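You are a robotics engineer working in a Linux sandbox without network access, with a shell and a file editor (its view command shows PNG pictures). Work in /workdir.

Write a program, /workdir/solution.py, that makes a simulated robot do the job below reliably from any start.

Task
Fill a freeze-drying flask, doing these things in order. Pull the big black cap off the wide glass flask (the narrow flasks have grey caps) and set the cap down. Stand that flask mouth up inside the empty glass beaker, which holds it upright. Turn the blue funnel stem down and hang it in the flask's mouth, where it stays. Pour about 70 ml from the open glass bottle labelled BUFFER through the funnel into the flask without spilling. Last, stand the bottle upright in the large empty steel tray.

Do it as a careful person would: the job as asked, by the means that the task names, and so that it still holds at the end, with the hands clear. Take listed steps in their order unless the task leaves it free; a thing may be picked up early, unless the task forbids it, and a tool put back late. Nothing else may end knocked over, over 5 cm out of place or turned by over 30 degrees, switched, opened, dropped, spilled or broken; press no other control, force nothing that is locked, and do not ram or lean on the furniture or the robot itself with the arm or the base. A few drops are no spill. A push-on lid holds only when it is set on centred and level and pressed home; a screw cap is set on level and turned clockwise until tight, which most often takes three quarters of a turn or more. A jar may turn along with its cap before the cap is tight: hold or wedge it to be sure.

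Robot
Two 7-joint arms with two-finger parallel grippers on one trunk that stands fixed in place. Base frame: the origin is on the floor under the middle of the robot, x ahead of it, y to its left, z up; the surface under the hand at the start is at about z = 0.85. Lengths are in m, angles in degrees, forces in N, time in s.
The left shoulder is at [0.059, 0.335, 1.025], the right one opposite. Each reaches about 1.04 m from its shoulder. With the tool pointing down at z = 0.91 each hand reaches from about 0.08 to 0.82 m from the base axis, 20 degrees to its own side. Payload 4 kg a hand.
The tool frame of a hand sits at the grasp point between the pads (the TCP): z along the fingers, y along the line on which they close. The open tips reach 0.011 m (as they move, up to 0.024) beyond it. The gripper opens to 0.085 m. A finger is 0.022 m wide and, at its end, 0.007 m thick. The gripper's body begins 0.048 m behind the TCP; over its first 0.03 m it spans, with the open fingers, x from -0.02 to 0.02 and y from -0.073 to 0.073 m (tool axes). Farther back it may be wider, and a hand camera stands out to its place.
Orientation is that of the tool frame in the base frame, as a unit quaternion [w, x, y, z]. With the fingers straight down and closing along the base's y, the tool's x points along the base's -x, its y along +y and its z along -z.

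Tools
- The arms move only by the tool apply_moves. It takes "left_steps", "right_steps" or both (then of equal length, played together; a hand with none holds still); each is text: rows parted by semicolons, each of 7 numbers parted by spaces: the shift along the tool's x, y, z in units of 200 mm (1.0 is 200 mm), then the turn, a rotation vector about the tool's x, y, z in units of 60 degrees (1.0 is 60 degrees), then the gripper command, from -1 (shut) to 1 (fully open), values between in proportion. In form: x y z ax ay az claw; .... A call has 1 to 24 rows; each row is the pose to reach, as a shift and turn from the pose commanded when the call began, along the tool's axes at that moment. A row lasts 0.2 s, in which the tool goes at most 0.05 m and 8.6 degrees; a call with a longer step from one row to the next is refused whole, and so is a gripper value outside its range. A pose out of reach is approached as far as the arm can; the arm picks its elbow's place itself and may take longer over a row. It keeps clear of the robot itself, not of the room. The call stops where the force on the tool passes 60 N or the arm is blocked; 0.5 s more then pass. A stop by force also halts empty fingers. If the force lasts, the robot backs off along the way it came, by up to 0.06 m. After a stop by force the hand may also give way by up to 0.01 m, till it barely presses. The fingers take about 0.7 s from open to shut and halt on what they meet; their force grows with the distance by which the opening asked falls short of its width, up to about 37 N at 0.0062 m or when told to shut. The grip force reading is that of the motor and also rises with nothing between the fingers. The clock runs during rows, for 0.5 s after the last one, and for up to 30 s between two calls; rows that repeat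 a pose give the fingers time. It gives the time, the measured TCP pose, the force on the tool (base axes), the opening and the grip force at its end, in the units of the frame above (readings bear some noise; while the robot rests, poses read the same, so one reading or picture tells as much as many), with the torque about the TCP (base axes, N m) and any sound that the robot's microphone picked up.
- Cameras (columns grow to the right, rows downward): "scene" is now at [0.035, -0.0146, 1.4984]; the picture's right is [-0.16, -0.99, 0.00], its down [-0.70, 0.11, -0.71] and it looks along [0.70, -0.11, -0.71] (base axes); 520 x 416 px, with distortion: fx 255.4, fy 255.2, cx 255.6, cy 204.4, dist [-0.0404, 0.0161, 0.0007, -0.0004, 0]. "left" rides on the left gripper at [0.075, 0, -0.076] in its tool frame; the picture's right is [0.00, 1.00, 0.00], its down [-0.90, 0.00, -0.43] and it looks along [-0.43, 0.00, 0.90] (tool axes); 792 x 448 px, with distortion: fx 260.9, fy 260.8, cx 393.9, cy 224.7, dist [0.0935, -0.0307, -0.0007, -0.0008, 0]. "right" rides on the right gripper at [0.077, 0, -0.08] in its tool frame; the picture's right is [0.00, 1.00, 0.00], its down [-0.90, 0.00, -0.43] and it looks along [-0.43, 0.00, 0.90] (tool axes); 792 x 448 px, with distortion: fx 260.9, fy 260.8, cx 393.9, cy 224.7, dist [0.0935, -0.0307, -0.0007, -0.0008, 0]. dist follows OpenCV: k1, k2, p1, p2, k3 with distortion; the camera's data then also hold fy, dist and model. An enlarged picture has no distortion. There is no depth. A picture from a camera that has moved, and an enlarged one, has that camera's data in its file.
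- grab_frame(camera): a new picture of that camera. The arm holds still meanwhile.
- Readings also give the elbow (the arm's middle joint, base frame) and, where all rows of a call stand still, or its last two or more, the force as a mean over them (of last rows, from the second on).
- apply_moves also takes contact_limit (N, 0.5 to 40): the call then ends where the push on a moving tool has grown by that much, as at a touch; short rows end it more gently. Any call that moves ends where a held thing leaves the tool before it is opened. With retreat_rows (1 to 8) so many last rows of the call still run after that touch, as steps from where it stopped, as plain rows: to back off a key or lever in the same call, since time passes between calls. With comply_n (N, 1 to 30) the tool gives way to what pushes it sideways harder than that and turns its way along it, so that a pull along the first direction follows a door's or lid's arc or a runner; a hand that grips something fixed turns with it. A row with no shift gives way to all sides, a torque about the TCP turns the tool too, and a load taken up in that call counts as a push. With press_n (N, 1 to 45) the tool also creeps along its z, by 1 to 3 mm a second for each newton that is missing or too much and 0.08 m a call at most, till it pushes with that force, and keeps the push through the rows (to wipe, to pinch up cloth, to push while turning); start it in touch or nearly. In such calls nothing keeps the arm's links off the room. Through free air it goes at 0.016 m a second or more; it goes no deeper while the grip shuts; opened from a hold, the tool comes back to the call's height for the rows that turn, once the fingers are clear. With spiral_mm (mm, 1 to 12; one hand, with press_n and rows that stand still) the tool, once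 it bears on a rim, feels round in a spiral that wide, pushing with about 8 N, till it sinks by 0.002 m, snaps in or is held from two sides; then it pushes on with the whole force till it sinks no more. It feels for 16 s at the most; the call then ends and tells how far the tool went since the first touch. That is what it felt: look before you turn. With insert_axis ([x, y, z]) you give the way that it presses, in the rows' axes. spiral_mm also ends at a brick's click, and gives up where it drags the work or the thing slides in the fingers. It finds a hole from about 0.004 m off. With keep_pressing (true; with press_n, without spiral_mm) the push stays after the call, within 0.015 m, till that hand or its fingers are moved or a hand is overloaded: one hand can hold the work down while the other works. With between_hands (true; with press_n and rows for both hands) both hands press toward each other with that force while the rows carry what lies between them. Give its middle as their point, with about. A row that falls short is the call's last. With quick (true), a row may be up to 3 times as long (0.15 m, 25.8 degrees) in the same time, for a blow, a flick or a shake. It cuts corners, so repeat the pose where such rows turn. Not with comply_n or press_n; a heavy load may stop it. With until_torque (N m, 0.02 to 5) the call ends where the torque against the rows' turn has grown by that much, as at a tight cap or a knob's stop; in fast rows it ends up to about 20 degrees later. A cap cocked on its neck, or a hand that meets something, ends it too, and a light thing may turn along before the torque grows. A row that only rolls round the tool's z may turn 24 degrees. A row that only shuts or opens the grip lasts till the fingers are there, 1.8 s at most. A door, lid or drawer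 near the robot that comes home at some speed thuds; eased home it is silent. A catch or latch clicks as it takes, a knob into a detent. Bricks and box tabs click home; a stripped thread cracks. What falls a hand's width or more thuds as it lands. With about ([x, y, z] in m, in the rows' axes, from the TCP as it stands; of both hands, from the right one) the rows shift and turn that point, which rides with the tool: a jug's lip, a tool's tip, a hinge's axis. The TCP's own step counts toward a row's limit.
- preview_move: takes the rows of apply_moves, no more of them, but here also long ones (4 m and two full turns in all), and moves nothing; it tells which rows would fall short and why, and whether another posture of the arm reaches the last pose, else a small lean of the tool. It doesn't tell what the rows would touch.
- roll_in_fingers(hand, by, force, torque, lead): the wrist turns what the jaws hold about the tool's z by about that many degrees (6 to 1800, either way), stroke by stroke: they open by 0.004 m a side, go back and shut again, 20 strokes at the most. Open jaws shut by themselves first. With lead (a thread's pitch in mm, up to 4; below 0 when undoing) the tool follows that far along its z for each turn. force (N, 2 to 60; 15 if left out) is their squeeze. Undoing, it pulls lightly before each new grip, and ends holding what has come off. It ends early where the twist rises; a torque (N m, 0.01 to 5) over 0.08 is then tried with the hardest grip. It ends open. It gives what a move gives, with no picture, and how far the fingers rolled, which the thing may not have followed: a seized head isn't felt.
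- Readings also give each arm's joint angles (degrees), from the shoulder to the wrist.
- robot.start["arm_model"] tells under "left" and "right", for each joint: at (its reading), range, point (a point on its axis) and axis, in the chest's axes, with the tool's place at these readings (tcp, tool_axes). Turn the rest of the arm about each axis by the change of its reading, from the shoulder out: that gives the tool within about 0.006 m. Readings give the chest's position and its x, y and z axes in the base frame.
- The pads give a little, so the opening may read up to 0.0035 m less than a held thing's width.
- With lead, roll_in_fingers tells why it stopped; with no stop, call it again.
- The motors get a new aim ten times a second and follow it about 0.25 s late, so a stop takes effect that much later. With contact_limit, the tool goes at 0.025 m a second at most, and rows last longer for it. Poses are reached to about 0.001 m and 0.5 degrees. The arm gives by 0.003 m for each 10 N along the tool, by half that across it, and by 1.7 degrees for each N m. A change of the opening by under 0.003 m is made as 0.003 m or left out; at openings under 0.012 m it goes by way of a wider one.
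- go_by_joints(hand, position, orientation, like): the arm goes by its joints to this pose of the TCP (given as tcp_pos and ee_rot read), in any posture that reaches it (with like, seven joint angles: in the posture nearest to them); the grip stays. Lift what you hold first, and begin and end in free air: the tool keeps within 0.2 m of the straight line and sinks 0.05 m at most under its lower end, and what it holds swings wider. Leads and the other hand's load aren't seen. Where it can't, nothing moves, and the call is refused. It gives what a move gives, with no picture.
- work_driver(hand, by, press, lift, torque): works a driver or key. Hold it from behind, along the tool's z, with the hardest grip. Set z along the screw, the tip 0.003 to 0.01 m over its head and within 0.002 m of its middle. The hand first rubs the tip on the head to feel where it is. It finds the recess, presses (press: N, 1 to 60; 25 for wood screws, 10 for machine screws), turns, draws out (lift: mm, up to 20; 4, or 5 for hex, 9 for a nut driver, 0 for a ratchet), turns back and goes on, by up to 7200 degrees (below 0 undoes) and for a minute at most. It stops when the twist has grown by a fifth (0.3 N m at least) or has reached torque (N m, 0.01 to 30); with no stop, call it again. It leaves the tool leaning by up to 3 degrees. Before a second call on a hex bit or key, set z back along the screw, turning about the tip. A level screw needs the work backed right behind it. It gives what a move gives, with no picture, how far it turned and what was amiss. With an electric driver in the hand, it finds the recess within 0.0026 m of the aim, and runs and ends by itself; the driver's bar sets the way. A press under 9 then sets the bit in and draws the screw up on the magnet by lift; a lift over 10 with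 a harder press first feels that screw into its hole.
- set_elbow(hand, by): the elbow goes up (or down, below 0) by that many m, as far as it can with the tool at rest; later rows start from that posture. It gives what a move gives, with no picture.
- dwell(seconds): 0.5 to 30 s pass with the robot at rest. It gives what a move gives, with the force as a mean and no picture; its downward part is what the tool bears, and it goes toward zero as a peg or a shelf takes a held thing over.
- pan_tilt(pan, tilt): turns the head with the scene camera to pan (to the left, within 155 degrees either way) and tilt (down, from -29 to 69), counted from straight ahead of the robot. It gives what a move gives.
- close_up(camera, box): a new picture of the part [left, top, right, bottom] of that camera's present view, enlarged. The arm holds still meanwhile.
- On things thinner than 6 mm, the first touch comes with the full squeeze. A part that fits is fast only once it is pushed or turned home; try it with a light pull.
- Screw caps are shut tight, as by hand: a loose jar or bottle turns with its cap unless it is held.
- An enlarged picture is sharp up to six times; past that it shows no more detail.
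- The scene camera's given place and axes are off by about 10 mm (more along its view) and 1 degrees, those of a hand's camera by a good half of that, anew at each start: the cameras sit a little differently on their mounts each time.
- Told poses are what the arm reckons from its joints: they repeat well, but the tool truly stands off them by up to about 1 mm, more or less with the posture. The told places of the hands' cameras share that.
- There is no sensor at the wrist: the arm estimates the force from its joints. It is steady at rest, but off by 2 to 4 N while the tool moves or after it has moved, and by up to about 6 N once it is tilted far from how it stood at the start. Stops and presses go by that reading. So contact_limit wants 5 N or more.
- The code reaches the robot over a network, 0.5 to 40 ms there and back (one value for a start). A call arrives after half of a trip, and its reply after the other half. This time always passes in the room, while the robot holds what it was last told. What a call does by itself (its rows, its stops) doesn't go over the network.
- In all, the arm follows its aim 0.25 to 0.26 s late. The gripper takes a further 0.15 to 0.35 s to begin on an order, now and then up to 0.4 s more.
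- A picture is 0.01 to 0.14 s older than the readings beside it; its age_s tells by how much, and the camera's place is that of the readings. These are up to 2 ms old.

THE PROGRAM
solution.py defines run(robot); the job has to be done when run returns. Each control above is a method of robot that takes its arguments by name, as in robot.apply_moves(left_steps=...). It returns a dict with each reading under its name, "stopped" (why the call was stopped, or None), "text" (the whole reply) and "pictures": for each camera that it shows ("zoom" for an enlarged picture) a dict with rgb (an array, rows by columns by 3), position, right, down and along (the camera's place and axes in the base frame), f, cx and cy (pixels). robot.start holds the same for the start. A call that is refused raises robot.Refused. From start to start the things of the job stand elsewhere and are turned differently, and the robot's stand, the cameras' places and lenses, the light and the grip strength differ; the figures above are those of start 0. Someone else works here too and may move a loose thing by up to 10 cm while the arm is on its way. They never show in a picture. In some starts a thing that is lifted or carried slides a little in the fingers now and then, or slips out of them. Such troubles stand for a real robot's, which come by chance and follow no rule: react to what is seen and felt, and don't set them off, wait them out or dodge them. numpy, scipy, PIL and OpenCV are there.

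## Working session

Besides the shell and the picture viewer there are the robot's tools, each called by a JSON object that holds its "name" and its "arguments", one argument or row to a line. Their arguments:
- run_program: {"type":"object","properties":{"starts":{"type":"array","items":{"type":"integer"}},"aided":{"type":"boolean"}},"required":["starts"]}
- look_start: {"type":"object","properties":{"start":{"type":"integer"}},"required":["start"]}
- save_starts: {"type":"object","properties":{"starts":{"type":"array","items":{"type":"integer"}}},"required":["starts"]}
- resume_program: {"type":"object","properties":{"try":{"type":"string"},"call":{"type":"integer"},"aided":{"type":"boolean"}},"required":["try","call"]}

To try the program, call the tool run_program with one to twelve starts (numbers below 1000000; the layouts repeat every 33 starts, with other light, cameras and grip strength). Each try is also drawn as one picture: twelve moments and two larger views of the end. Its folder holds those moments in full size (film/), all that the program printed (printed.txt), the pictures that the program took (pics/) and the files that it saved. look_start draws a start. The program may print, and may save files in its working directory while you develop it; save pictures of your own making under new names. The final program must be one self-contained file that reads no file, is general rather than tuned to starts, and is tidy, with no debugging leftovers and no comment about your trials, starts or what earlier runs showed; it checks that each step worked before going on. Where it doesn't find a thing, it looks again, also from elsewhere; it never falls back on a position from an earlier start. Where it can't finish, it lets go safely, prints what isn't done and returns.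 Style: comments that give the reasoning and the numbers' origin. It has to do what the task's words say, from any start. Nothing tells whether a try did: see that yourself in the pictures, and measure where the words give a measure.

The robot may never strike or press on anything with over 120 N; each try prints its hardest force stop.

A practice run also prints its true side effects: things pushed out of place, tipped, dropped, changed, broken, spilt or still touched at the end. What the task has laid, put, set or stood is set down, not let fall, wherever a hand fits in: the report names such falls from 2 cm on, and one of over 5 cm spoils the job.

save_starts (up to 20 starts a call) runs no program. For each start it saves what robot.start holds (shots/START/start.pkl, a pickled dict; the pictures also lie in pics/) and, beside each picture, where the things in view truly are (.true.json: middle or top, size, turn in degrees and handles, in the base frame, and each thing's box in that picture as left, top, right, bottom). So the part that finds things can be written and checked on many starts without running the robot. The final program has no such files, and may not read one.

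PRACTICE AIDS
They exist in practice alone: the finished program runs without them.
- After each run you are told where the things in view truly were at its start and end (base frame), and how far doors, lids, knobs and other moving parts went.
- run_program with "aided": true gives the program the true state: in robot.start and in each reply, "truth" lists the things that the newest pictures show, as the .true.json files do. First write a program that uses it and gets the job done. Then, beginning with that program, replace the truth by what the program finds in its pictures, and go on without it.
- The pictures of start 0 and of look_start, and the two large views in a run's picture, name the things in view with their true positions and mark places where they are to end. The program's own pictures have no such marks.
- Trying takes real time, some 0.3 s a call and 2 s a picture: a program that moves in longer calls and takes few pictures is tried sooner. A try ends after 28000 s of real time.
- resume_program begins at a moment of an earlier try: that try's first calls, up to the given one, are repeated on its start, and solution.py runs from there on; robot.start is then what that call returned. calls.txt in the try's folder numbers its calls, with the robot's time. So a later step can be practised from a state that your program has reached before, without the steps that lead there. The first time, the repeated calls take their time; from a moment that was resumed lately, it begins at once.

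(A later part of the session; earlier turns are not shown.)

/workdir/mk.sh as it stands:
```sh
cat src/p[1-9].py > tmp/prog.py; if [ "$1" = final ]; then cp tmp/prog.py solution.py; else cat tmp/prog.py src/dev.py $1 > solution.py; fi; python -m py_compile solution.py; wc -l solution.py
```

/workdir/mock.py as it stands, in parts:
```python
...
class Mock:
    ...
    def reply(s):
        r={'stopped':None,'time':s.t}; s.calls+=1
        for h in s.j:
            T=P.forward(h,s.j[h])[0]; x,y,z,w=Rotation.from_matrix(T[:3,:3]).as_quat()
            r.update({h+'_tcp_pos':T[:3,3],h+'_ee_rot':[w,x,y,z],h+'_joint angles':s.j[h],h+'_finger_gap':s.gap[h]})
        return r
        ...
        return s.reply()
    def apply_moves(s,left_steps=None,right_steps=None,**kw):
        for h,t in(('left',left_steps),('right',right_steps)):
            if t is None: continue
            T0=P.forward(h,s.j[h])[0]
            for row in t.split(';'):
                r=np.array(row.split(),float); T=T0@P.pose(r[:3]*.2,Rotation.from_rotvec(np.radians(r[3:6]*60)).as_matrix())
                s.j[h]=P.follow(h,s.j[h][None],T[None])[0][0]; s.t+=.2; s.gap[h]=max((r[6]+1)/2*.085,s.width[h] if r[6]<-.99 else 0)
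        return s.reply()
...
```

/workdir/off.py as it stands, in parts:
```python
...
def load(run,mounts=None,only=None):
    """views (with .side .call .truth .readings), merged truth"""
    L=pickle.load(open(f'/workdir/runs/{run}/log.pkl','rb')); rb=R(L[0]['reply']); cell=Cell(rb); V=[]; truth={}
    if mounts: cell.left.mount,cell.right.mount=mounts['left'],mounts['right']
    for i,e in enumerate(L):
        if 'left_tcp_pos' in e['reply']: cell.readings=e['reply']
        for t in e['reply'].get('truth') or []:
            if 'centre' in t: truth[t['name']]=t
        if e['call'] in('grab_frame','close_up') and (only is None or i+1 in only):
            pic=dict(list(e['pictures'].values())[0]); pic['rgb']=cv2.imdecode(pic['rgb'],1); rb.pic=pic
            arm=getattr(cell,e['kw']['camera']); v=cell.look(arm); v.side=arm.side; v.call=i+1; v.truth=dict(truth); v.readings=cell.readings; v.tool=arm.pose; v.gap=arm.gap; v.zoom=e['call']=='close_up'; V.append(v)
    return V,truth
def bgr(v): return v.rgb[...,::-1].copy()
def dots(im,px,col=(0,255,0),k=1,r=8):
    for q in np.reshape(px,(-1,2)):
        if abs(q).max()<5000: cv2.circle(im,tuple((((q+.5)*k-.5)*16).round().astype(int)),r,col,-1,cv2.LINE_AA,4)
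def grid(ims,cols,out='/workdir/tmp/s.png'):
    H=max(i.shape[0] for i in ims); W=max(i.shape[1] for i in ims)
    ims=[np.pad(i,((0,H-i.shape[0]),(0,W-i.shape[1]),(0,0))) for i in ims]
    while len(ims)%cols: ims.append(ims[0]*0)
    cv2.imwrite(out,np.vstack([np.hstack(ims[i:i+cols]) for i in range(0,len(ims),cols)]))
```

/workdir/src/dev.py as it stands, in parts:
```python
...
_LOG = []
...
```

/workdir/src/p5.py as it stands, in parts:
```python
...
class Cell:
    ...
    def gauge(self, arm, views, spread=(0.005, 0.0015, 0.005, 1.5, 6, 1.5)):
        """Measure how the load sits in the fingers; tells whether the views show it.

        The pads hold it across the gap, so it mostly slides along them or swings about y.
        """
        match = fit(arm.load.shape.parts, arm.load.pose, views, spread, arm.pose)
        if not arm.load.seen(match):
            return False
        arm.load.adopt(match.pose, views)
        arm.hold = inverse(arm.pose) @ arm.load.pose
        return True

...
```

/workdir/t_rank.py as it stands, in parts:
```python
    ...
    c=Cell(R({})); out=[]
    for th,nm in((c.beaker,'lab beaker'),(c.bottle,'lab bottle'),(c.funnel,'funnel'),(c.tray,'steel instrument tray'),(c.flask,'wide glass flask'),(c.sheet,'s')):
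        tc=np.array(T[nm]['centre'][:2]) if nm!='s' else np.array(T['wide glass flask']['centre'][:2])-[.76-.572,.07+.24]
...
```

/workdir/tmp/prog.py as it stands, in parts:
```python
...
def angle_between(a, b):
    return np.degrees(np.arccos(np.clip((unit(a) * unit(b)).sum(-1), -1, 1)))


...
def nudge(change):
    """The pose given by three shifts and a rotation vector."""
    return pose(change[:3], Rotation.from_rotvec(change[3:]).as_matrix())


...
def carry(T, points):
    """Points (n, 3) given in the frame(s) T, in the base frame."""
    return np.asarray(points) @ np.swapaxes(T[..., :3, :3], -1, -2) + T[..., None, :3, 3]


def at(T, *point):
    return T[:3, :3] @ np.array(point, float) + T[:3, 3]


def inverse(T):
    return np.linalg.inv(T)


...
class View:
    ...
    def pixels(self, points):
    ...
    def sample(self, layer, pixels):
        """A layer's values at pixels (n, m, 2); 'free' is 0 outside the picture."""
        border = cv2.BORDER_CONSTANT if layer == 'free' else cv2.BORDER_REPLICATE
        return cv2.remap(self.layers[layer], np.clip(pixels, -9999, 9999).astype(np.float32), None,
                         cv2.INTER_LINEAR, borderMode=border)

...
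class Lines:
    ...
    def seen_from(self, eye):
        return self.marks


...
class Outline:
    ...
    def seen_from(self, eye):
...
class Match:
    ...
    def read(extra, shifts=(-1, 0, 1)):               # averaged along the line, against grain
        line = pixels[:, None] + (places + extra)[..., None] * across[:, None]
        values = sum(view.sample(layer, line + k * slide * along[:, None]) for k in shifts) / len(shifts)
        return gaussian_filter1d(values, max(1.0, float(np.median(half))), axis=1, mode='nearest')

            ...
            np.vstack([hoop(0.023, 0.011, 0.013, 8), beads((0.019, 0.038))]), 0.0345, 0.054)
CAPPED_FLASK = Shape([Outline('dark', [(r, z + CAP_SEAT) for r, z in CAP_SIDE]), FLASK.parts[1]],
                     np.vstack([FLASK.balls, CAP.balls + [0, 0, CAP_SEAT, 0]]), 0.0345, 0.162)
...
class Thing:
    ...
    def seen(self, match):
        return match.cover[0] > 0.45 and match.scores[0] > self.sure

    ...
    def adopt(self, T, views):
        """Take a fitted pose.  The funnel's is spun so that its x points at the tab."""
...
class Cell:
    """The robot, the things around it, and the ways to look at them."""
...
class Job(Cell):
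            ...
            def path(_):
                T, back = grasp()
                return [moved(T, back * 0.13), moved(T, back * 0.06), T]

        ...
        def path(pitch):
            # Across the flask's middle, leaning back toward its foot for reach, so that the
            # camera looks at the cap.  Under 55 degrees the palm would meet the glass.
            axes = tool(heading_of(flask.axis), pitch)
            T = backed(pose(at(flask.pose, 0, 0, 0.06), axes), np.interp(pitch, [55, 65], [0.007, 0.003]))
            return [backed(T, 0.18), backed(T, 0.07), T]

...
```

```bash
cd /workdir && cat >> src/dev.py <<'E'
_FITS = []
_fit, _look = fit, Cell.look
_NAMES = {id(v.parts[0]): k for k, v in list(globals().items()) if isinstance(v, Shape)}
def fit(parts, T, views, *a, **k):
    m = _fit(parts, T, views, *a, **k)
    if len(views) < 6 and id(parts[0]) in _NAMES:
        import sys
        _FITS.append(dict(n=len(_LOG), name=_NAMES[id(parts[0])], nparts=len(parts), by=sys._getframe(1).f_code.co_name, T0=T, T=m.pose, scores=m.scores, cover=m.cover, views=[v.call for v in views]))
    return m
def _looked(self, arm, *a, **k):
    v = _look(self, arm, *a, **k); v.call = len(_LOG); _LOG[-1]['mounts'] = dict(left=self.left.mount, right=self.right.mount); _LOG[0]['fits'] = _FITS
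    return v
Cell.look = _looked
E
cat > show.py <<'E'
"""show.py run [from to]: list calls and fits;  show.py run -f i j k: overlay fits;  show.py run -p calls: pictures"""
from off import *
run=sys.argv[1]; run=run if '_' in run else os.path.basename(glob.glob(f'runs/{run}_*')[0])
L=pickle.load(open(f'runs/{run}/log.pkl','rb')); F=L[0].get('fits',[]); M=[e['mounts'] for e in L if 'mounts' in e]; M=M[-1] if M else None
TN={'FLASK':('wide glass flask',.0595),'CAPPED_FLASK':('wide glass flask',.0595),'CAP':('black flask cap',.027),'BEAKER':('lab beaker',.0475),'BOTTLE':('lab bottle',.068),'TRAY':('steel instrument tray',.011),'FUNNEL':('funnel',.0625)}
a=sys.argv[2:]
if a and a[0] in('-f','-p'):
    size=int(os.environ.get('S',400)); ims=[]
    for i in map(int,a[1:]):
        if a[0]=='-p':
            v=load(run,M,[i])[0][0]; im=bgr(v); k=size*(1.0 if v.zoom else 2.0)/im.shape[1]; im=cv2.resize(im,None,fx=k,fy=k,interpolation=cv2.INTER_AREA if k<1 else cv2.INTER_CUBIC); cv2.putText(im,str(i),(3,13),0,.45,(0,255,255),1); ims.append(im); continue
        f=F[i]; sh=getattr(P,f['name'])
        for v in load(run,M,f['views'])[0]:
            px=[[v.pixels(carry(T,p.seen_from(at(inverse(T),*v.eye))[0])) for p in sh.parts[:f['nparts']]] for T in(f['T0'],f['T'])]
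            allp=np.vstack(px[1]); H,W=v.rgb.shape[:2]; allp=np.clip(allp,0,[W,H]); c=(allp.max(0)+allp.min(0))/2; h=max((allp.max(0)-allp.min(0)).max()*.65,30); k=size/2/h
            A=np.array([[k,0,size/2-k*c[0]],[0,k,size/2-k*c[1]]]); im=cv2.warpAffine(bgr(v),A,(size,size),flags=cv2.INTER_CUBIC)
            if os.environ.get('G'): im=(255*(im/255)**float(os.environ['G'])).astype(np.uint8)
            for pp,col in zip(px,((0,0,255),(0,255,0))):
                q=np.vstack(pp); fr=v.sample('free',q[None])[0]>.99
                dots(im,q[fr]@A[:,:2].T+A[:,2],col,r=14 if col[1] else 8)
                if col[1]: dots(im,q[~fr]@A[:,:2].T+A[:,2],(0,200,255),r=10)
            cv2.putText(im,f"f{i} c{v.call} {v.side} {f['scores'].round(2)}",(3,13),0,.45,(0,255,255),1); ims.append(im)
    grid(ims,min(len(ims),int(os.environ.get('C',4 if a[0]=='-f' else 2))))
else:
    lo,hi=(int(a[0]),int(a[1])) if len(a)>1 else (0,9999); only='-o' in a; truth={}
    for i,e in enumerate(L,1):
        r=e['reply']; kw=e['kw']
        for t in r.get('truth') or []:
            if 'centre' in t: truth[t['name']]=t
        if not lo<=i<=hi: continue
        if 'left_tcp_pos' in r and not only:
            s=kw.get('hand') or ('left' if 'left_steps' in kw else 'right')
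            print(i,e['call'][:5],s[0],'t%.0f'%r['time'],np.round(r[s+'_tcp_pos'],3),'g%.4f'%r[s+'_finger_gap'],'F',np.round(r[s+'_force']).astype(int),r.get('stopped') and r['stopped'][:40] or '',r.get('heard') or '')
        for j,f in enumerate(F):
            if f['n']==i:
                nm,z=TN.get(f['name'],('',0)); c=at(f['T'],0,0,z); d=(c-at(f['T0'],0,0,z))*1000
                err=np.round((c-truth[nm]['centre'])*1000,1) if nm in truth else ''
                print(f"   f{j}",f['name'],f['by'],f['views'],'s',f['scores'].round(2),'c',f['cover'].round(1),'d',d.round(1),'%.1f°'%angle_between(f['T'][:3,2],f['T0'][:3,2]),'err',err)
E
python show.py 013 40 133
```

```text
40 apply l t114 [0.76  0.07  1.055] g0.0580 F [ 0 -1 -2]  
41 go_by l t118 [0.753 0.104 1.131] g0.0580 F [-2  1 -2]  
42 go_by l t121 [0.481 0.05  1.14 ] g0.0580 F [-1  3 -2]  
43 go_by r t124 [ 0.445 -0.305  1.17 ] g0.0853 F [0 0 2]  
44 go_by r t127 [ 0.48  -0.141  1.236] g0.0853 F [ 2 -1  0]  
45 apply r t128 [ 0.48  -0.141  1.236] g0.0605 F [ 2 -1  0]  
48 apply r t132 [ 0.48  -0.071  1.225] g0.0605 F [ 1 -2  2]  
51 apply r t135 [ 0.48  -0.015  1.212] g0.0601 F [ 1 -2  0]  
52 apply r t137 [ 0.48  -0.015  1.212] g0.0356 F [-3 -2 -1]  
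53 apply r t139 [ 0.48  -0.038  1.24 ] g0.0356 F [ 1 -1 -1]  pop
55 apply r t140 [ 0.48  -0.071  1.279] g0.0356 F [ 0 -1 -1]  
56 go_by r t146 [ 0.641 -0.117  1.081] g0.0356 F [0 0 0]  
57 apply r t147 [ 0.64  -0.117  0.972] g0.0356 F [0 1 0]  
58 apply r t150 [ 0.641 -0.117  0.913] g0.0356 F [0 0 1]  
59 apply r t152 [ 0.641 -0.116  0.903] g0.0356 F [-1 -1  0] stopped in row 5 (right hand): the force 
60 apply r t153 [ 0.641 -0.116  0.903] g0.0605 F [-1 -1  0]  
61 apply r t155 [ 0.641 -0.116  0.983] g0.0605 F [-1  0  1]  
62 apply r t156 [ 0.641 -0.117  0.983] g0.0853 F [-1  0  1]  
63 apply r t157 [ 0.64  -0.117  1.041] g0.0853 F [1 0 0]  
64 go_by r t160 [ 0.48  -0.078  1.288] g0.0853 F [ 1 -1  0]  
65 apply r t161 [ 0.48  -0.077  1.288] g0.0752 F [ 0 -1  0]  
68 apply r t165 [ 0.479 -0.032  1.234] g0.0752 F [ 0 -1  0]  
71 apply r t168 [0.481 0.005 1.187] g0.0752 F [ 0 -3  0]  
72 apply r t170 [0.481 0.005 1.188] g0.0511 F [-1 -5  3]  
73 apply l t171 [0.48 0.05 1.14] g0.0853 F [-3  2 -1]  
74 apply l t173 [0.48  0.155 1.174] g0.0853 F [-1  1 -1]  
77 apply l t174 [0.481 0.203 1.189] g0.0853 F [-3  0 -2]  
78 go_by l t178 [0.3  0.56 1.22] g0.0853 F [2 0 0]  
79 go_by r t180 [0.353 0.07  1.218] g0.0511 F [0 0 1]  
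80 go_by r t182 [0.395 0.067 1.152] g0.0508 F [-1 -1  0]  
81 go_by l t188 [0.327 0.333 1.063] g0.0853 F [-1  2 -1]  
86 apply r t189 [0.395 0.066 1.091] g0.0508 F [ 1 -1 -1]  
89 apply r t190 [0.395 0.065 1.092] g0.0508 F [ 1 -1  0]  
90 apply r t195 [0.394 0.065 0.992] g0.0508 F [0 0 0]  
91 apply r t196 [0.394 0.066 0.982] g0.0508 F [0 0 2] stopped in row 5 (right hand): the force 
92 apply r t198 [0.394 0.065 0.982] g0.0752 F [0 0 1]  
93 apply r t199 [0.393 0.064 1.062] g0.0752 F [0 0 0]  
96 go_by r t202 [ 0.501 -0.268  1.156] g0.0752 F [1 0 1]  
97 go_by r t204 [ 0.3  -0.56  1.22] g0.0752 F [0 0 1]  
98 go_by l t209 [0.383 0.228 1.134] g0.0853 F [0 2 1]  
99 apply l t210 [0.382 0.227 1.134] g0.0504 F [0 2 0]  
101 apply l t212 [0.383 0.226 1.024] g0.0504 F [-1  1  1]  
103 apply l t215 [0.384 0.228 0.954] g0.0504 F [1 0 1]  
104 apply l t217 [0.384 0.228 0.954] g0.0180 F [0 0 1]  
105 apply l t218 [0.384 0.228 0.984] g0.0180 F [0 1 0]  
106 apply l t220 [0.384 0.228 1.137] g0.0151 F [ 0  1 -2]  
107 go_by l t224 [0.479 0.048 1.317] g0.0148 F [-1  1 -3]  
108 go_by l t227 [0.52 0.16 1.17] g0.0148 F [-1  1 -2]  
109 go_by r t233 [ 0.475 -0.073  1.171] g0.0752 F [ 0 -2  0]  
110 apply r t234 [ 0.475 -0.074  1.171] g0.0432 F [ 0 -1  0]  
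113 apply r t236 [ 0.474 -0.073  1.171] g0.0432 F [ 1 -1  0]  
114 go_by r t236 [ 0.475 -0.074  1.171] g0.0432 F [ 1 -1  0]  
115 apply r t237 [ 0.475 -0.074  1.171] g0.0432 F [ 2 -1  0]  
118 apply r t238 [ 0.475 -0.074  1.171] g0.0432 F [ 1 -1  1]  
119 go_by r t239 [ 0.475 -0.074  1.171] g0.0432 F [1 0 1]  
120 apply r t240 [ 0.474 -0.074  1.171] g0.0432 F [1 0 1]  
123 apply r t241 [ 0.475 -0.073  1.172] g0.0432 F [2 1 1]  
124 go_by r t242 [ 0.475 -0.073  1.172] g0.0432 F [1 1 1]  
125 apply r t243 [ 0.475 -0.073  1.172] g0.0432 F [1 1 1]  
128 apply r t244 [ 0.474 -0.073  1.172] g0.0432 F [2 0 0]  
129 go_by r t245 [ 0.475 -0.073  1.172] g0.0432 F [2 0 0]  
130 apply r t246 [ 0.474 -0.073  1.172] g0.0432 F [2 0 0]  
133 apply r t247 [ 0.474 -0.073  1.172] g0.0432 F [1 0 0]  
```

```bash
cd /workdir && S=400 python show.py 013 -p 100 102 111 112
```

```text
(no output)
```

View /workdir/tmp/s.png

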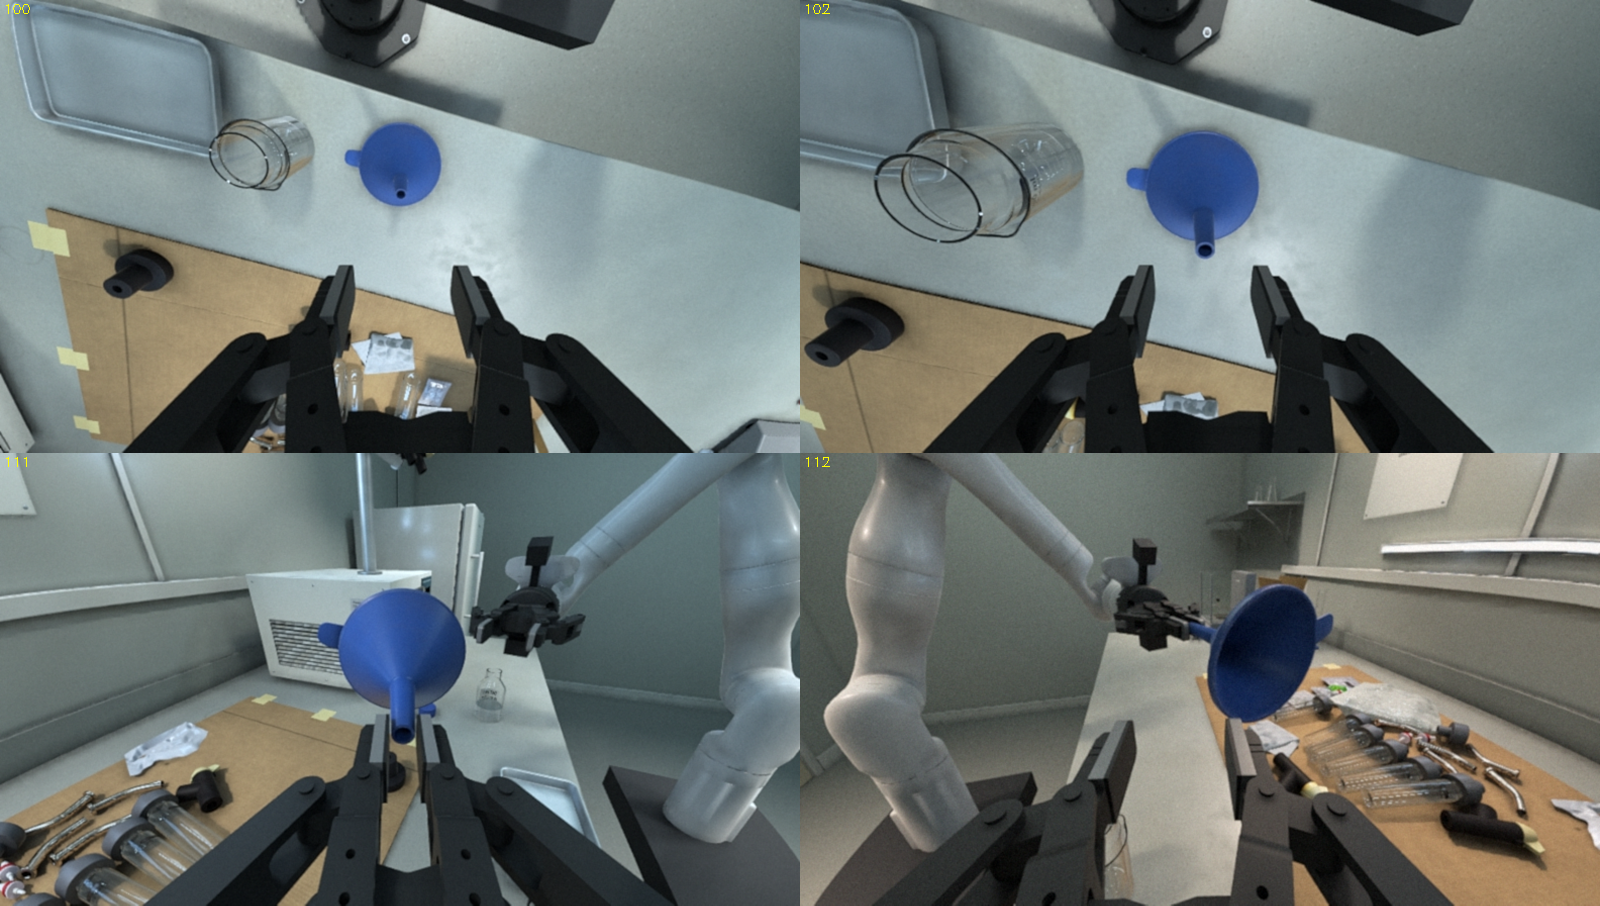

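```bash
cd /workdir && ls runs/; cut -c1-160 runs/006*/printed.txt | head -40; python - <<'E'
import pickle
L=pickle.load(open('runs/013_start0/log.pkl','rb'))
for i in (100,102,103,104,105,106,107,111,112):
    r=L[i-1]['reply']; print(i,r.get('left_grasp_force'),r.get('left_finger_gap'),[t for t in r.get('truth') or [] if t['name']=='funnel'])
print(L[105]['reply']['text'][:900]); print(L[105]['kw'])
E
```

```text
003_start0
004_start0
005_start0
006_start0
007_start0
008_start0
009_start0
010_start0
011_start0
011_start1
011_start2
011_start3
011_start4
011_start5
012_start0
013_start0
 right 66.3 [0.4199, -0.1008, 1.1686] [  4  -6  -7 103 -35  59  61] F [-0.2, -0.4, 0.7] gap 0.085 0.1 el 1.443 {}
jump left 70.5 [0.3819, 0.228, 1.1524] [-41  12 -72  82  11  94  -9] F [0.4, -0.6, 1.7] gap 0.0853 0.1 el 1.438 {}
   T far {'name': 'funnel', 'centre': [0.383, 0.218, 0.912], 'size': [0.135, 0.115, 0.125], 'yaw': -85.0, 'tilt': 0, 'foot_top_z': [0.85, 0.975]}
 left 72.0 [0.3818, 0.2284, 1.0117] [-37  17 -68 105  16  70 -15] F [0.2, 1.2, 0.6] gap 0.0511 0.0 el 1.4299 {}
   T near {'name': 'funnel', 'centre': [0.383, 0.218, 0.912], 'size': [0.135, 0.115, 0.125], 'yaw': -85.0, 'tilt': 0, 'foot_top_z': [0.85, 0.975]}
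 left 73.4 [0.3818, 0.2274, 0.9521] [-31  21 -62 112  22  59 -21] F [0.9, 1.7, 1.5] gap 0.0511 0.0 el 1.4189 {}
grip left 75.1 [0.3819, 0.2278, 0.9521] [-31  21 -62 112  22  59 -21] F [0.8, 1.9, 1.4] gap 0.0184 36.6 el 1.4189 {}
 left 76.3 [0.3815, 0.2279, 1.0027] [-36  17 -67 106  17  68 -16] F [-0.7, 0.7, -2.0] gap 0.0184 37.3 el 1.4291 {}
   T lift {'name': 'funnel', 'centre': [0.382, 0.218, 0.963], 'size': [0.135, 0.115, 0.125], 'yaw': -85.0, 'tilt': 0, 'foot_top_z': [0.901, 1.026]}
 left 77.8 [0.3819, 0.2284, 1.2025] [-37  12 -71  72  12 103 -10] F [-0.7, 0.5, -0.6] gap 0.0184 36.5 el 1.437 {}
jump right 82.6 [0.4803, -0.1503, 1.1697] [-44  25 -32 119 -84  78 140] F [1.0, -0.7, -0.8] gap 0.085 0.0 el 1.406 {}
jump left 91.3 [0.5201, 0.1598, 1.1701] [-43  28 -32 115 -85  75 139] F [-0.1, 2.9, -2.3] gap 0.0184 36.7 el 1.3981 {}
 right 92.7 [0.4797, -0.023, 1.1697] [ -28   25  -39  122 -102   63  148] F [1.6, -1.2, -0.4] gap 0.0428 0.0 el 1.4081 {}
   T rim {'name': 'funnel', 'centre': [0.525, 0.12, 1.174], 'size': [0.135, 0.115, 0.125], 'yaw': -160.0, 'tilt': 90, 'foot_top_z': [1.093, 1.255]}
 right 94.1 [0.5033, 0.0551, 1.1702] [ -16   30  -41  116 -112   54  153] F [1.2, -1.9, 0.0] gap 0.0428 0.1 el 1.393 {}
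grip right 95.8 [0.5023, 0.0544, 1.1698] [ -16   30  -41  116 -111   54  153] F [-0.3, -1.7, 0.6] gap 0.0083 37.3 el 1.3928 {}
 left 95.8 [0.5206, 0.1597, 1.1699] [-43  28 -32 115 -85  75 139] F [0.8, 0.3, -1.2] gap 0.0184 36.9 el 1.3981 {}
   T gripped {'name': 'funnel', 'centre': [0.525, 0.12, 1.174], 'size': [0.135, 0.115, 0.125], 'yaw': -161.0, 'tilt': 91, 'foot_top_z': [1.094, 1.255]}
grip left 97.6 [0.5197, 0.1595, 1.1696] [-43  28 -32 115 -85  75 139] F [-1.1, -0.8, -0.7] gap 0.0605 0.1 el 1.3981 {}
 left 98.5 [0.4926, 0.2352, 1.1702] [-52  28 -28 114 -77  85 137] F [-0.9, 2.7, -2.3] gap 0.0605 0.1 el 1.3991 {}
   T given {'name': 'funnel', 'centre': [0.532, 0.117, 1.174], 'size': [0.135, 0.115, 0.125], 'yaw': -166.0, 'tilt': 91, 'foot_top_z': [1.093, 1.255]}
m in right [ 0.          0.60181502 -0.79863551] [0.         0.04612972 0.02500483]
 left 99.7 [0.4796, 0.3399, 1.1697] [-54  28 -23  87 -53  98 118] F [-1.8, 2.6, -2.2] gap 0.0605 0.0 el 1.3971 {}
m [-0.16692134 -0.94665797  0.27563736]
 right 100.8 [0.4501, 0.0002, 1.1997] [ -28   17  -42  125 -107   63  145] F [1.3, -1.3, -0.4] gap 0.0079 36.4 el 1.428 {}
jump right 111.5 [0.3986, 0.0915, 1.1801] [  4  15 -46  81 -11  58 -52] F [-0.3, -1.3, 0.9] gap 0.0079 36.6 el 1.4329 {}
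   T over {'name': 'funnel', 'centre': [0.409, 0.124, 1.119], 'size': [0.135, 0.115, 0.125], 'yaw': 31.0, 'tilt': 112, 'foot_top_z': [1.017, 1.222]}
 right 113.4 [0.3982, 0.0916, 1.0814] [  4  18 -45  96 -12  41 -47] F [1.1, -0.6, 0.4] gap 0.0079 36.8 el 1.4268 {}
   T in {'name': 'funnel', 'centre': [0.408, 0.124, 1.021], 'size': [0.135, 0.115, 0.125], 'yaw': 31.0, 'tilt': 112, 'foot_top_z': [0.918, 1.124]}
STOP stopped in row 3 (right hand): the force on the tool changed by as much as was asked; the commanded pose now lies on the row's line, as far along as the to
touch right 114.9 [0.3985, 0.0928, 1.0725] [  4  18 -45  97 -12  40 -47] F [0.2, 0.7, 1.2] gap 0.0079 36.7 el 1.4251 {}
   T in {'name': 'wide glass flask', 'centre': [0.395, 0.069, 0.914], 'size': [0.059, 0.059, 0.119], 'yaw': 141.0, 'tilt': 1, 'foot_top_z': [0.854, 0.974]}
   T in {'name': 'lab beaker', 'centre': [0.397, 0.072, 0.898], 'size': [0.075, 0.071, 0.095], 'yaw': -138.0, 'tilt': 0, 'foot_top_z': [0.85, 0.945]}
   T in {'name': 'funnel', 'centre': [0.409, 0.125, 1.012], 'size': [0.135, 0.115, 0.125], 'yaw': 31.0, 'tilt': 113, 'foot_top_z': [0.909, 1.114]}
grip right 116.4 [0.3984, 0.0921, 1.0726] [  4  18 -45  97 -12  40 -46] F [-0.2, -0.1, 0.1] gap 0.0194 0.2 el 1.425 {}
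 right 117.5 [0.3924, 0.0556, 1.1201] [ -5  12 -47  95 -18  49 -41] F [0.7, 0.0, 2.2] gap 0.0194 0.0 el 1.4371 {}
   T hung {'name': 'wide glass flask', 'centre': [0.395, 0.07, 0.914], 'size': [0.059, 0.059, 0.119], 'yaw': 141.0, 'tilt': 0, 'foot_top_z': [0.854, 0.973]}
   T hung {'name': 'lab beaker', 'centre': [0.397, 0.072, 0.897], 'size': [0.075, 0.071, 0.095], 'yaw': -138.0, 'tilt': 0, 'foot_top_z': [0.85, 0.945]}
   T hung {'name': 'funnel', 'centre': [0.371, 0.237, 0.891], 'size': [0.135, 0.115, 0.125], 'yaw': -46.0, 'tilt': 113, 'foot_top_z': [0.796, 0.986]}
 right 119.1 [0.4209, -0.1018, 1.1801] [-29   4 -40  90 -33  75 -15] F [0.1, -0.3, 1.3] gap 0.0853 0.0 el 1.445 {}
100 None None [{'name': 'funnel', 'centre': [0.383, 0.218, 0.912], 'size': [0.135, 0.115, 0.125], 'yaw': -85.0, 'tilt': 0, 'foot_top_z': [0.85, 0.975]}]
102 None None [{'name': 'funnel', 'centre': [0.383, 0.218, 0.912], 'size': [0.135, 0.115, 0.125], 'yaw': -85.0, 'tilt': 0, 'foot_top_z': [0.85, 0.975]}]
103 0.0 0.0504 [{'name': 'funnel', 'centre': [0.383, 0.218, 0.912], 'size': [0.135, 0.115, 0.125], 'yaw': -85.0, 'tilt': 0, 'foot_top_z': [0.85, 0.975]}]
104 36.8 0.018 [{'name': 'funnel', 'centre': [0.383, 0.217, 0.913], 'size': [0.135, 0.115, 0.125], 'yaw': -85.0, 'tilt': 0, 'foot_top_z': [0.85, 0.975]}]
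105 35.9 0.018 [{'name': 'funnel', 'centre': [0.384, 0.217, 0.943], 'size': [0.135, 0.115, 0.125], 'yaw': -85.0, 'tilt': 0, 'foot_top_z': [0.88, 1.005]}]
106 36.7 0.0151 [{'name': 'funnel', 'centre': [0.382, 0.219, 1.064], 'size': [0.135, 0.115, 0.125], 'yaw': -90.0, 'tilt': 1, 'foot_top_z': [1.0, 1.129]}]
107 36.3 0.0148 [{'name': 'funnel', 'centre': [0.494, -0.02, 1.28], 'size': [0.135, 0.115, 0.125], 'yaw': -74.0, 'tilt': 54, 'foot_top_z': [1.188, 1.372]}]
111 None None [{'name': 'funnel', 'centre': [0.555, 0.089, 1.174], 'size': [0.135, 0.115, 0.125], 'yaw': 19.0, 'tilt': 89, 'foot_top_z': [1.1, 1.249]}]
112 None None [{'name': 'funnel', 'centre': [0.555, 0.089, 1.174], 'size': [0.135, 0.115, 0.125], 'yaw': 19.0, 'tilt': 89, 'foot_top_z': [1.1, 1.249]}]
time: 220.4
left_tcp_pos: [0.3839, 0.2285, 1.1369]
left_ee_rot: [0.001, -0.133, 0.991, -0.002]
left_force: [-0.5, 0.9, -1.6]
left_ft_torque: [-0.07, -0.2, 0.01]
left_finger_gap: 0.0151
left_grasp_force: 36.7
left_joint angles: [-42.7, 12.2, -73.6, 85.0, 11.6, 91.1, 134.4]
left_elbow: [0.1138, 0.394, 1.4368]
right_tcp_pos: [0.3003, -0.5589, 1.22]
right_ee_rot: [0.0, 0.966, 0.002, 0.259]
right_force: [0.4, 0.0, -0.4]
right_ft_torque: [-0.06, -0.04, -0.1]
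right_finger_gap: 0.0752
right_grasp_force: 0.1
right_joint angles: [-22.1, -13.0, 34.8, 91.3, -17.7, 82.9, 57.1]
right_elbow: [-0.027, -0.3021, 1.4361]
left joints allow a turn about the tool's z of: [80.0, -320.0]
chest position: [0.0002, 0.0002, 1.0247]
chest axes: [[1.0, 0.0, -0.0001], [0.0, 1.0, 0.0], [0.0001, 0.0, 1.0]]
head pan, tilt: [-9.1, 44.8]
{'left_steps': '-0.00037 -0.00049 -0.10929 -0.00000 0.00000 0.00000 -1.00000; -0.00075 -0.00098 -0.21858 -0.00000 0.00000 0.00000 -1.00000; -0.00112 -0.00148 -0.32787 -0.00000 0.00000 0.00000 -1.00000; -0.00150 -0.00197 -0.43716 -0.00000 0.00000 0.00000 -1.00000; -0.00187 -0.00246 -0.54645 -0.00000 0.00000 0.00000 -1.00000; -0.00225 -0.00295 -0.65574 -0.00000 0.00000 0.00000 -1.00000; -0.00262 -0.00344 -0.76502 -0.00000 0.00000 0.00000 -1.00000'}
```

```bash
cd /workdir && python - <<'E'
s=open('src/p5.py').read()
old=s[s.index("        match = fit(arm.load.shape.parts, arm.load.pose, views, spread, arm.pose)"):s.index("        arm.load.adopt(match.pose, views)")]
new="""        def fits(changes):
            return [fit(arm.load.shape.parts, arm.pose @ nudge(change) @ arm.hold, views, spread, arm.pose)
                    for change in changes]

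        match, = fits([np.zeros(6)])
        if not arm.load.seen(match):                  # it has slid far: try all that the pads allow
            slides = np.linspace(-0.03, 0.03, 5)
            match = max(fits([x, 0, z, 0, swing, 0] for x in slides for z in slides for swing in (-0.3, 0, 0.3)),
                        key=lambda m: m.scores @ m.cover)
            if not arm.load.seen(match):
                return False
"""
s=s.replace(old,new)
open('src/p5.py','w').write(s)
E
sh mk.sh
```

```text
1566 solution.py
```

{"name": "run_program", "arguments": {
  "starts": [0,1,2],
  "aided": true
}}

```text
start 0: the program ran to its end; ended at 552 s after 278 calls; force stops 0; side effects: none; picture: runs/014_start0/film.png
truly, at the start (base frame, m): wide glass flask middle [0.76, 0.07, 0.885], turned -116.0 degrees; lab beaker middle [0.397, 0.073, 0.897], turned -139.0 degrees; funnel middle [0.383, 0.218, 0.912], turned -85.0 degrees; lab bottle middle [0.474, -0.416, 0.918], turned 4.0 degrees; steel instrument tray top [0.374, -0.105, 0.851], turned 92.0 degrees; steel instrument tray middle [0.374, -0.105, 0.861], turned 92.0 degrees; cap middle [0.63, -0.37, 0.863], turned -90.0 degrees
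truly, at the end (base frame, m): wide glass flask middle [0.393, 0.075, 0.914], turned 155.0 degrees; lab beaker middle [0.395, 0.075, 0.897], turned -141.0 degrees; funnel middle [0.394, 0.083, 0.965], turned 79.0 degrees; lab bottle middle [0.353, -0.105, 0.919], turned 65.0 degrees; steel instrument tray top [0.374, -0.105, 0.851], turned 92.0 degrees
truly, parts that move: valve knob turns from 0 (shut) to 180 (open) degrees: -0 at the start, -0 to -0 on the way, -0 at the end; freeze dryer door turns from 0 (shut) to 115 (open) degrees: 0 at the start, 0 to 0 on the way, 0 at the end; valve knob turns from 0 (shut) to 180 (open) degrees: -0 at the start, -0 to -0 on the way, -0 at the end; valve knob turns from 0 (shut) to 180 (open) degrees: 0 at the start, 0 to 0 on the way, 0 at the end; cool key slides from 0 (shut) to 2 (open) mm: -0 at the start, -0 to -0 on the way, -0 at the end; freeze dryer power switch turns from 11 (shut) to -11 (open) degrees: 11 at the start, 11 to 11 on the way, 11 at the end; vacuum key slides from 0 (shut) to 2 (open) mm: -0 at the start, -0 to -0 on the way, -0 at the end; vent valve turns from 0 (shut) to 90 (open) degrees: 0 at the start, 0 to 0 on the way, 0 at the end
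  heard 53 pop
pull pop True True
flask [0.7312] [2.] [0.3923 0.0751 0.8542]
flask [0.5942] [2.] [0.3917 0.0755 0.8537]
flask [0.5365] [2.] [0.3913 0.0748 0.8528]
funnel [0.5353] [1.9211] [0.3931 0.0778 1.0269] 3.85767078098482
pour (120, 65, 0.01)
flask [0.1179] [1.5167] [0.3935 0.0729 0.8524]
funnel [0.4618] [1.5867] [0.3939 0.0766 1.0268] 4.33123486608517
  REFUSED go_by_joints it found no way there; nothing moved
real 555 cpu 63 calls 277

start 1: the program ran to its end; ended at 432 s after 222 calls; force stops 0; side effects: none; picture: runs/014_start1/film.png
truly, at the start (base frame, m): wide glass flask middle [0.76, 0.02, 0.885], turned -116.0 degrees; lab beaker middle [0.423, 0.029, 0.897], turned 151.0 degrees; funnel middle [0.369, 0.285, 0.912], turned 54.0 degrees; lab bottle middle [0.551, -0.145, 0.918], turned -88.0 degrees; steel instrument tray top [0.494, -0.328, 0.851], turned -76.0 degrees; steel instrument tray middle [0.494, -0.328, 0.861], turned -76.0 degrees
truly, at the end (base frame, m): wide glass flask middle [0.421, 0.037, 0.914], turned 156.0 degrees; lab beaker middle [0.422, 0.035, 0.897], turned 153.0 degrees; funnel middle [0.429, 0.037, 0.966], turned 5.0 degrees; lab bottle middle [0.495, -0.325, 0.919], turned -89.0 degrees
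truly, parts that move: valve knob turns from 0 (shut) to 180 (open) degrees: -0 at the start, -0 to -0 on the way, -0 at the end; front carton flap turns from 0 (shut) to 180 (open) degrees: 104 at the start, 104 to 104 on the way, 104 at the end; freeze dryer door turns from 0 (shut) to 115 (open) degrees: 0 at the start, 0 to 0 on the way, 0 at the end; valve knob turns from 0 (shut) to 180 (open) degrees: 0 at the start, 0 to 0 on the way, 0 at the end; valve knob turns from 0 (shut) to 180 (open) degrees: -0 at the start, -0 to -0 on the way, -0 at the end
  heard 54 pop
pull pop True True
flask [0.5098] [2.] [0.4204 0.0328 0.8524]
flask [0.4743] [2.] [0.4197 0.0363 0.8522]
flask [0.4522] [2.] [0.4198 0.0365 0.8521]
funnel [0.5097] [2.] [0.4214 0.0376 1.0267] 2.1690423811470465
pour (90, 65, 0.01)
flask [0.1959] [1.55] [0.4194 0.0337 0.8524]
funnel [0.517] [1.6027] [0.4218 0.0373 1.0271] 4.261071269693086
real 448 cpu 53 calls 222

start 2: the program ran to its end; ended at 471 s after 246 calls; force stops 0; side effects: none; picture: runs/014_start2/film.png
truly, at the start (base frame, m): wide glass flask middle [0.71, 0.02, 0.885], turned -116.0 degrees; lab beaker middle [0.431, -0.061, 0.897], turned -151.0 degrees; funnel middle [0.409, 0.165, 0.912], turned -171.0 degrees; lab bottle middle [0.463, -0.458, 0.918], turned -130.0 degrees; steel instrument tray top [0.411, -0.269, 0.851], turned 151.0 degrees; steel instrument tray middle [0.411, -0.269, 0.861], turned 151.0 degrees; cap middle [0.58, -0.42, 0.863], turned -90.0 degrees; long-port rubber valve middle [0.663, 0.124, 0.869], turned -170.0 degrees; valve knob middle [0.684, 0.082, 0.869], turned to -0.0 degrees (shut 0.0, open 180.0)
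truly, at the end (base frame, m): wide glass flask middle [0.428, -0.056, 0.914], turned 171.0 degrees; lab beaker middle [0.429, -0.056, 0.897], turned -149.0 degrees; funnel middle [0.425, -0.046, 0.966], turned 97.0 degrees; lab bottle middle [0.41, -0.266, 0.919], turned -85.0 degrees; freeze dryer door middle [0.686, -0.602, 1.03], turned to 0.0 degrees (shut 0.0, open 115.0)
truly, parts that move: valve knob turns from 0 (shut) to 180 (open) degrees: -0 at the start, -0 to -0 on the way, -0 at the end; freeze dryer door turns from 0 (shut) to 115 (open) degrees: 0 at the start, 0 to 0 on the way, 0 at the end; front carton flap turns from 0 (shut) to 180 (open) degrees: 104 at the start, 104 to 104 on the way, 104 at the end; back carton flap turns from 0 (shut) to 180 (open) degrees: 104 at the start, 104 to 104 on the way, 104 at the end; valve knob turns from 0 (shut) to 180 (open) degrees: -0 at the start, -0 to -0 on the way, -0 at the end; valve knob turns from 0 (shut) to 180 (open) degrees: 0 at the start, 0 to 0 on the way, 0 at the end; cool key slides from 0 (shut) to 2 (open) mm: -0 at the start, -0 to -0 on the way, -0 at the end; freeze dryer power switch turns from 11 (shut) to -11 (open) degrees: 11 at the start, 11 to 11 on the way, 11 at the end
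  heard 76 pop
pull pop True True
flask [0.5205] [2.] [ 0.4273 -0.0599  0.8516]
flask [0.6447] [2.] [ 0.4272 -0.0551  0.8532]
flask [0.6293] [2.] [ 0.4275 -0.0552  0.8533]
funnel [0.55] [1.9947] [ 0.4297 -0.0547  1.0272] 3.7178521591432054
pour (120, 65, 0)
flask [0.1469] [1.65] [ 0.4275 -0.0578  0.8525]
funnel [0.5099] [1.6549] [ 0.43   -0.0554  1.0271] 3.5834527351572336
real 469 cpu 49 calls 246
```

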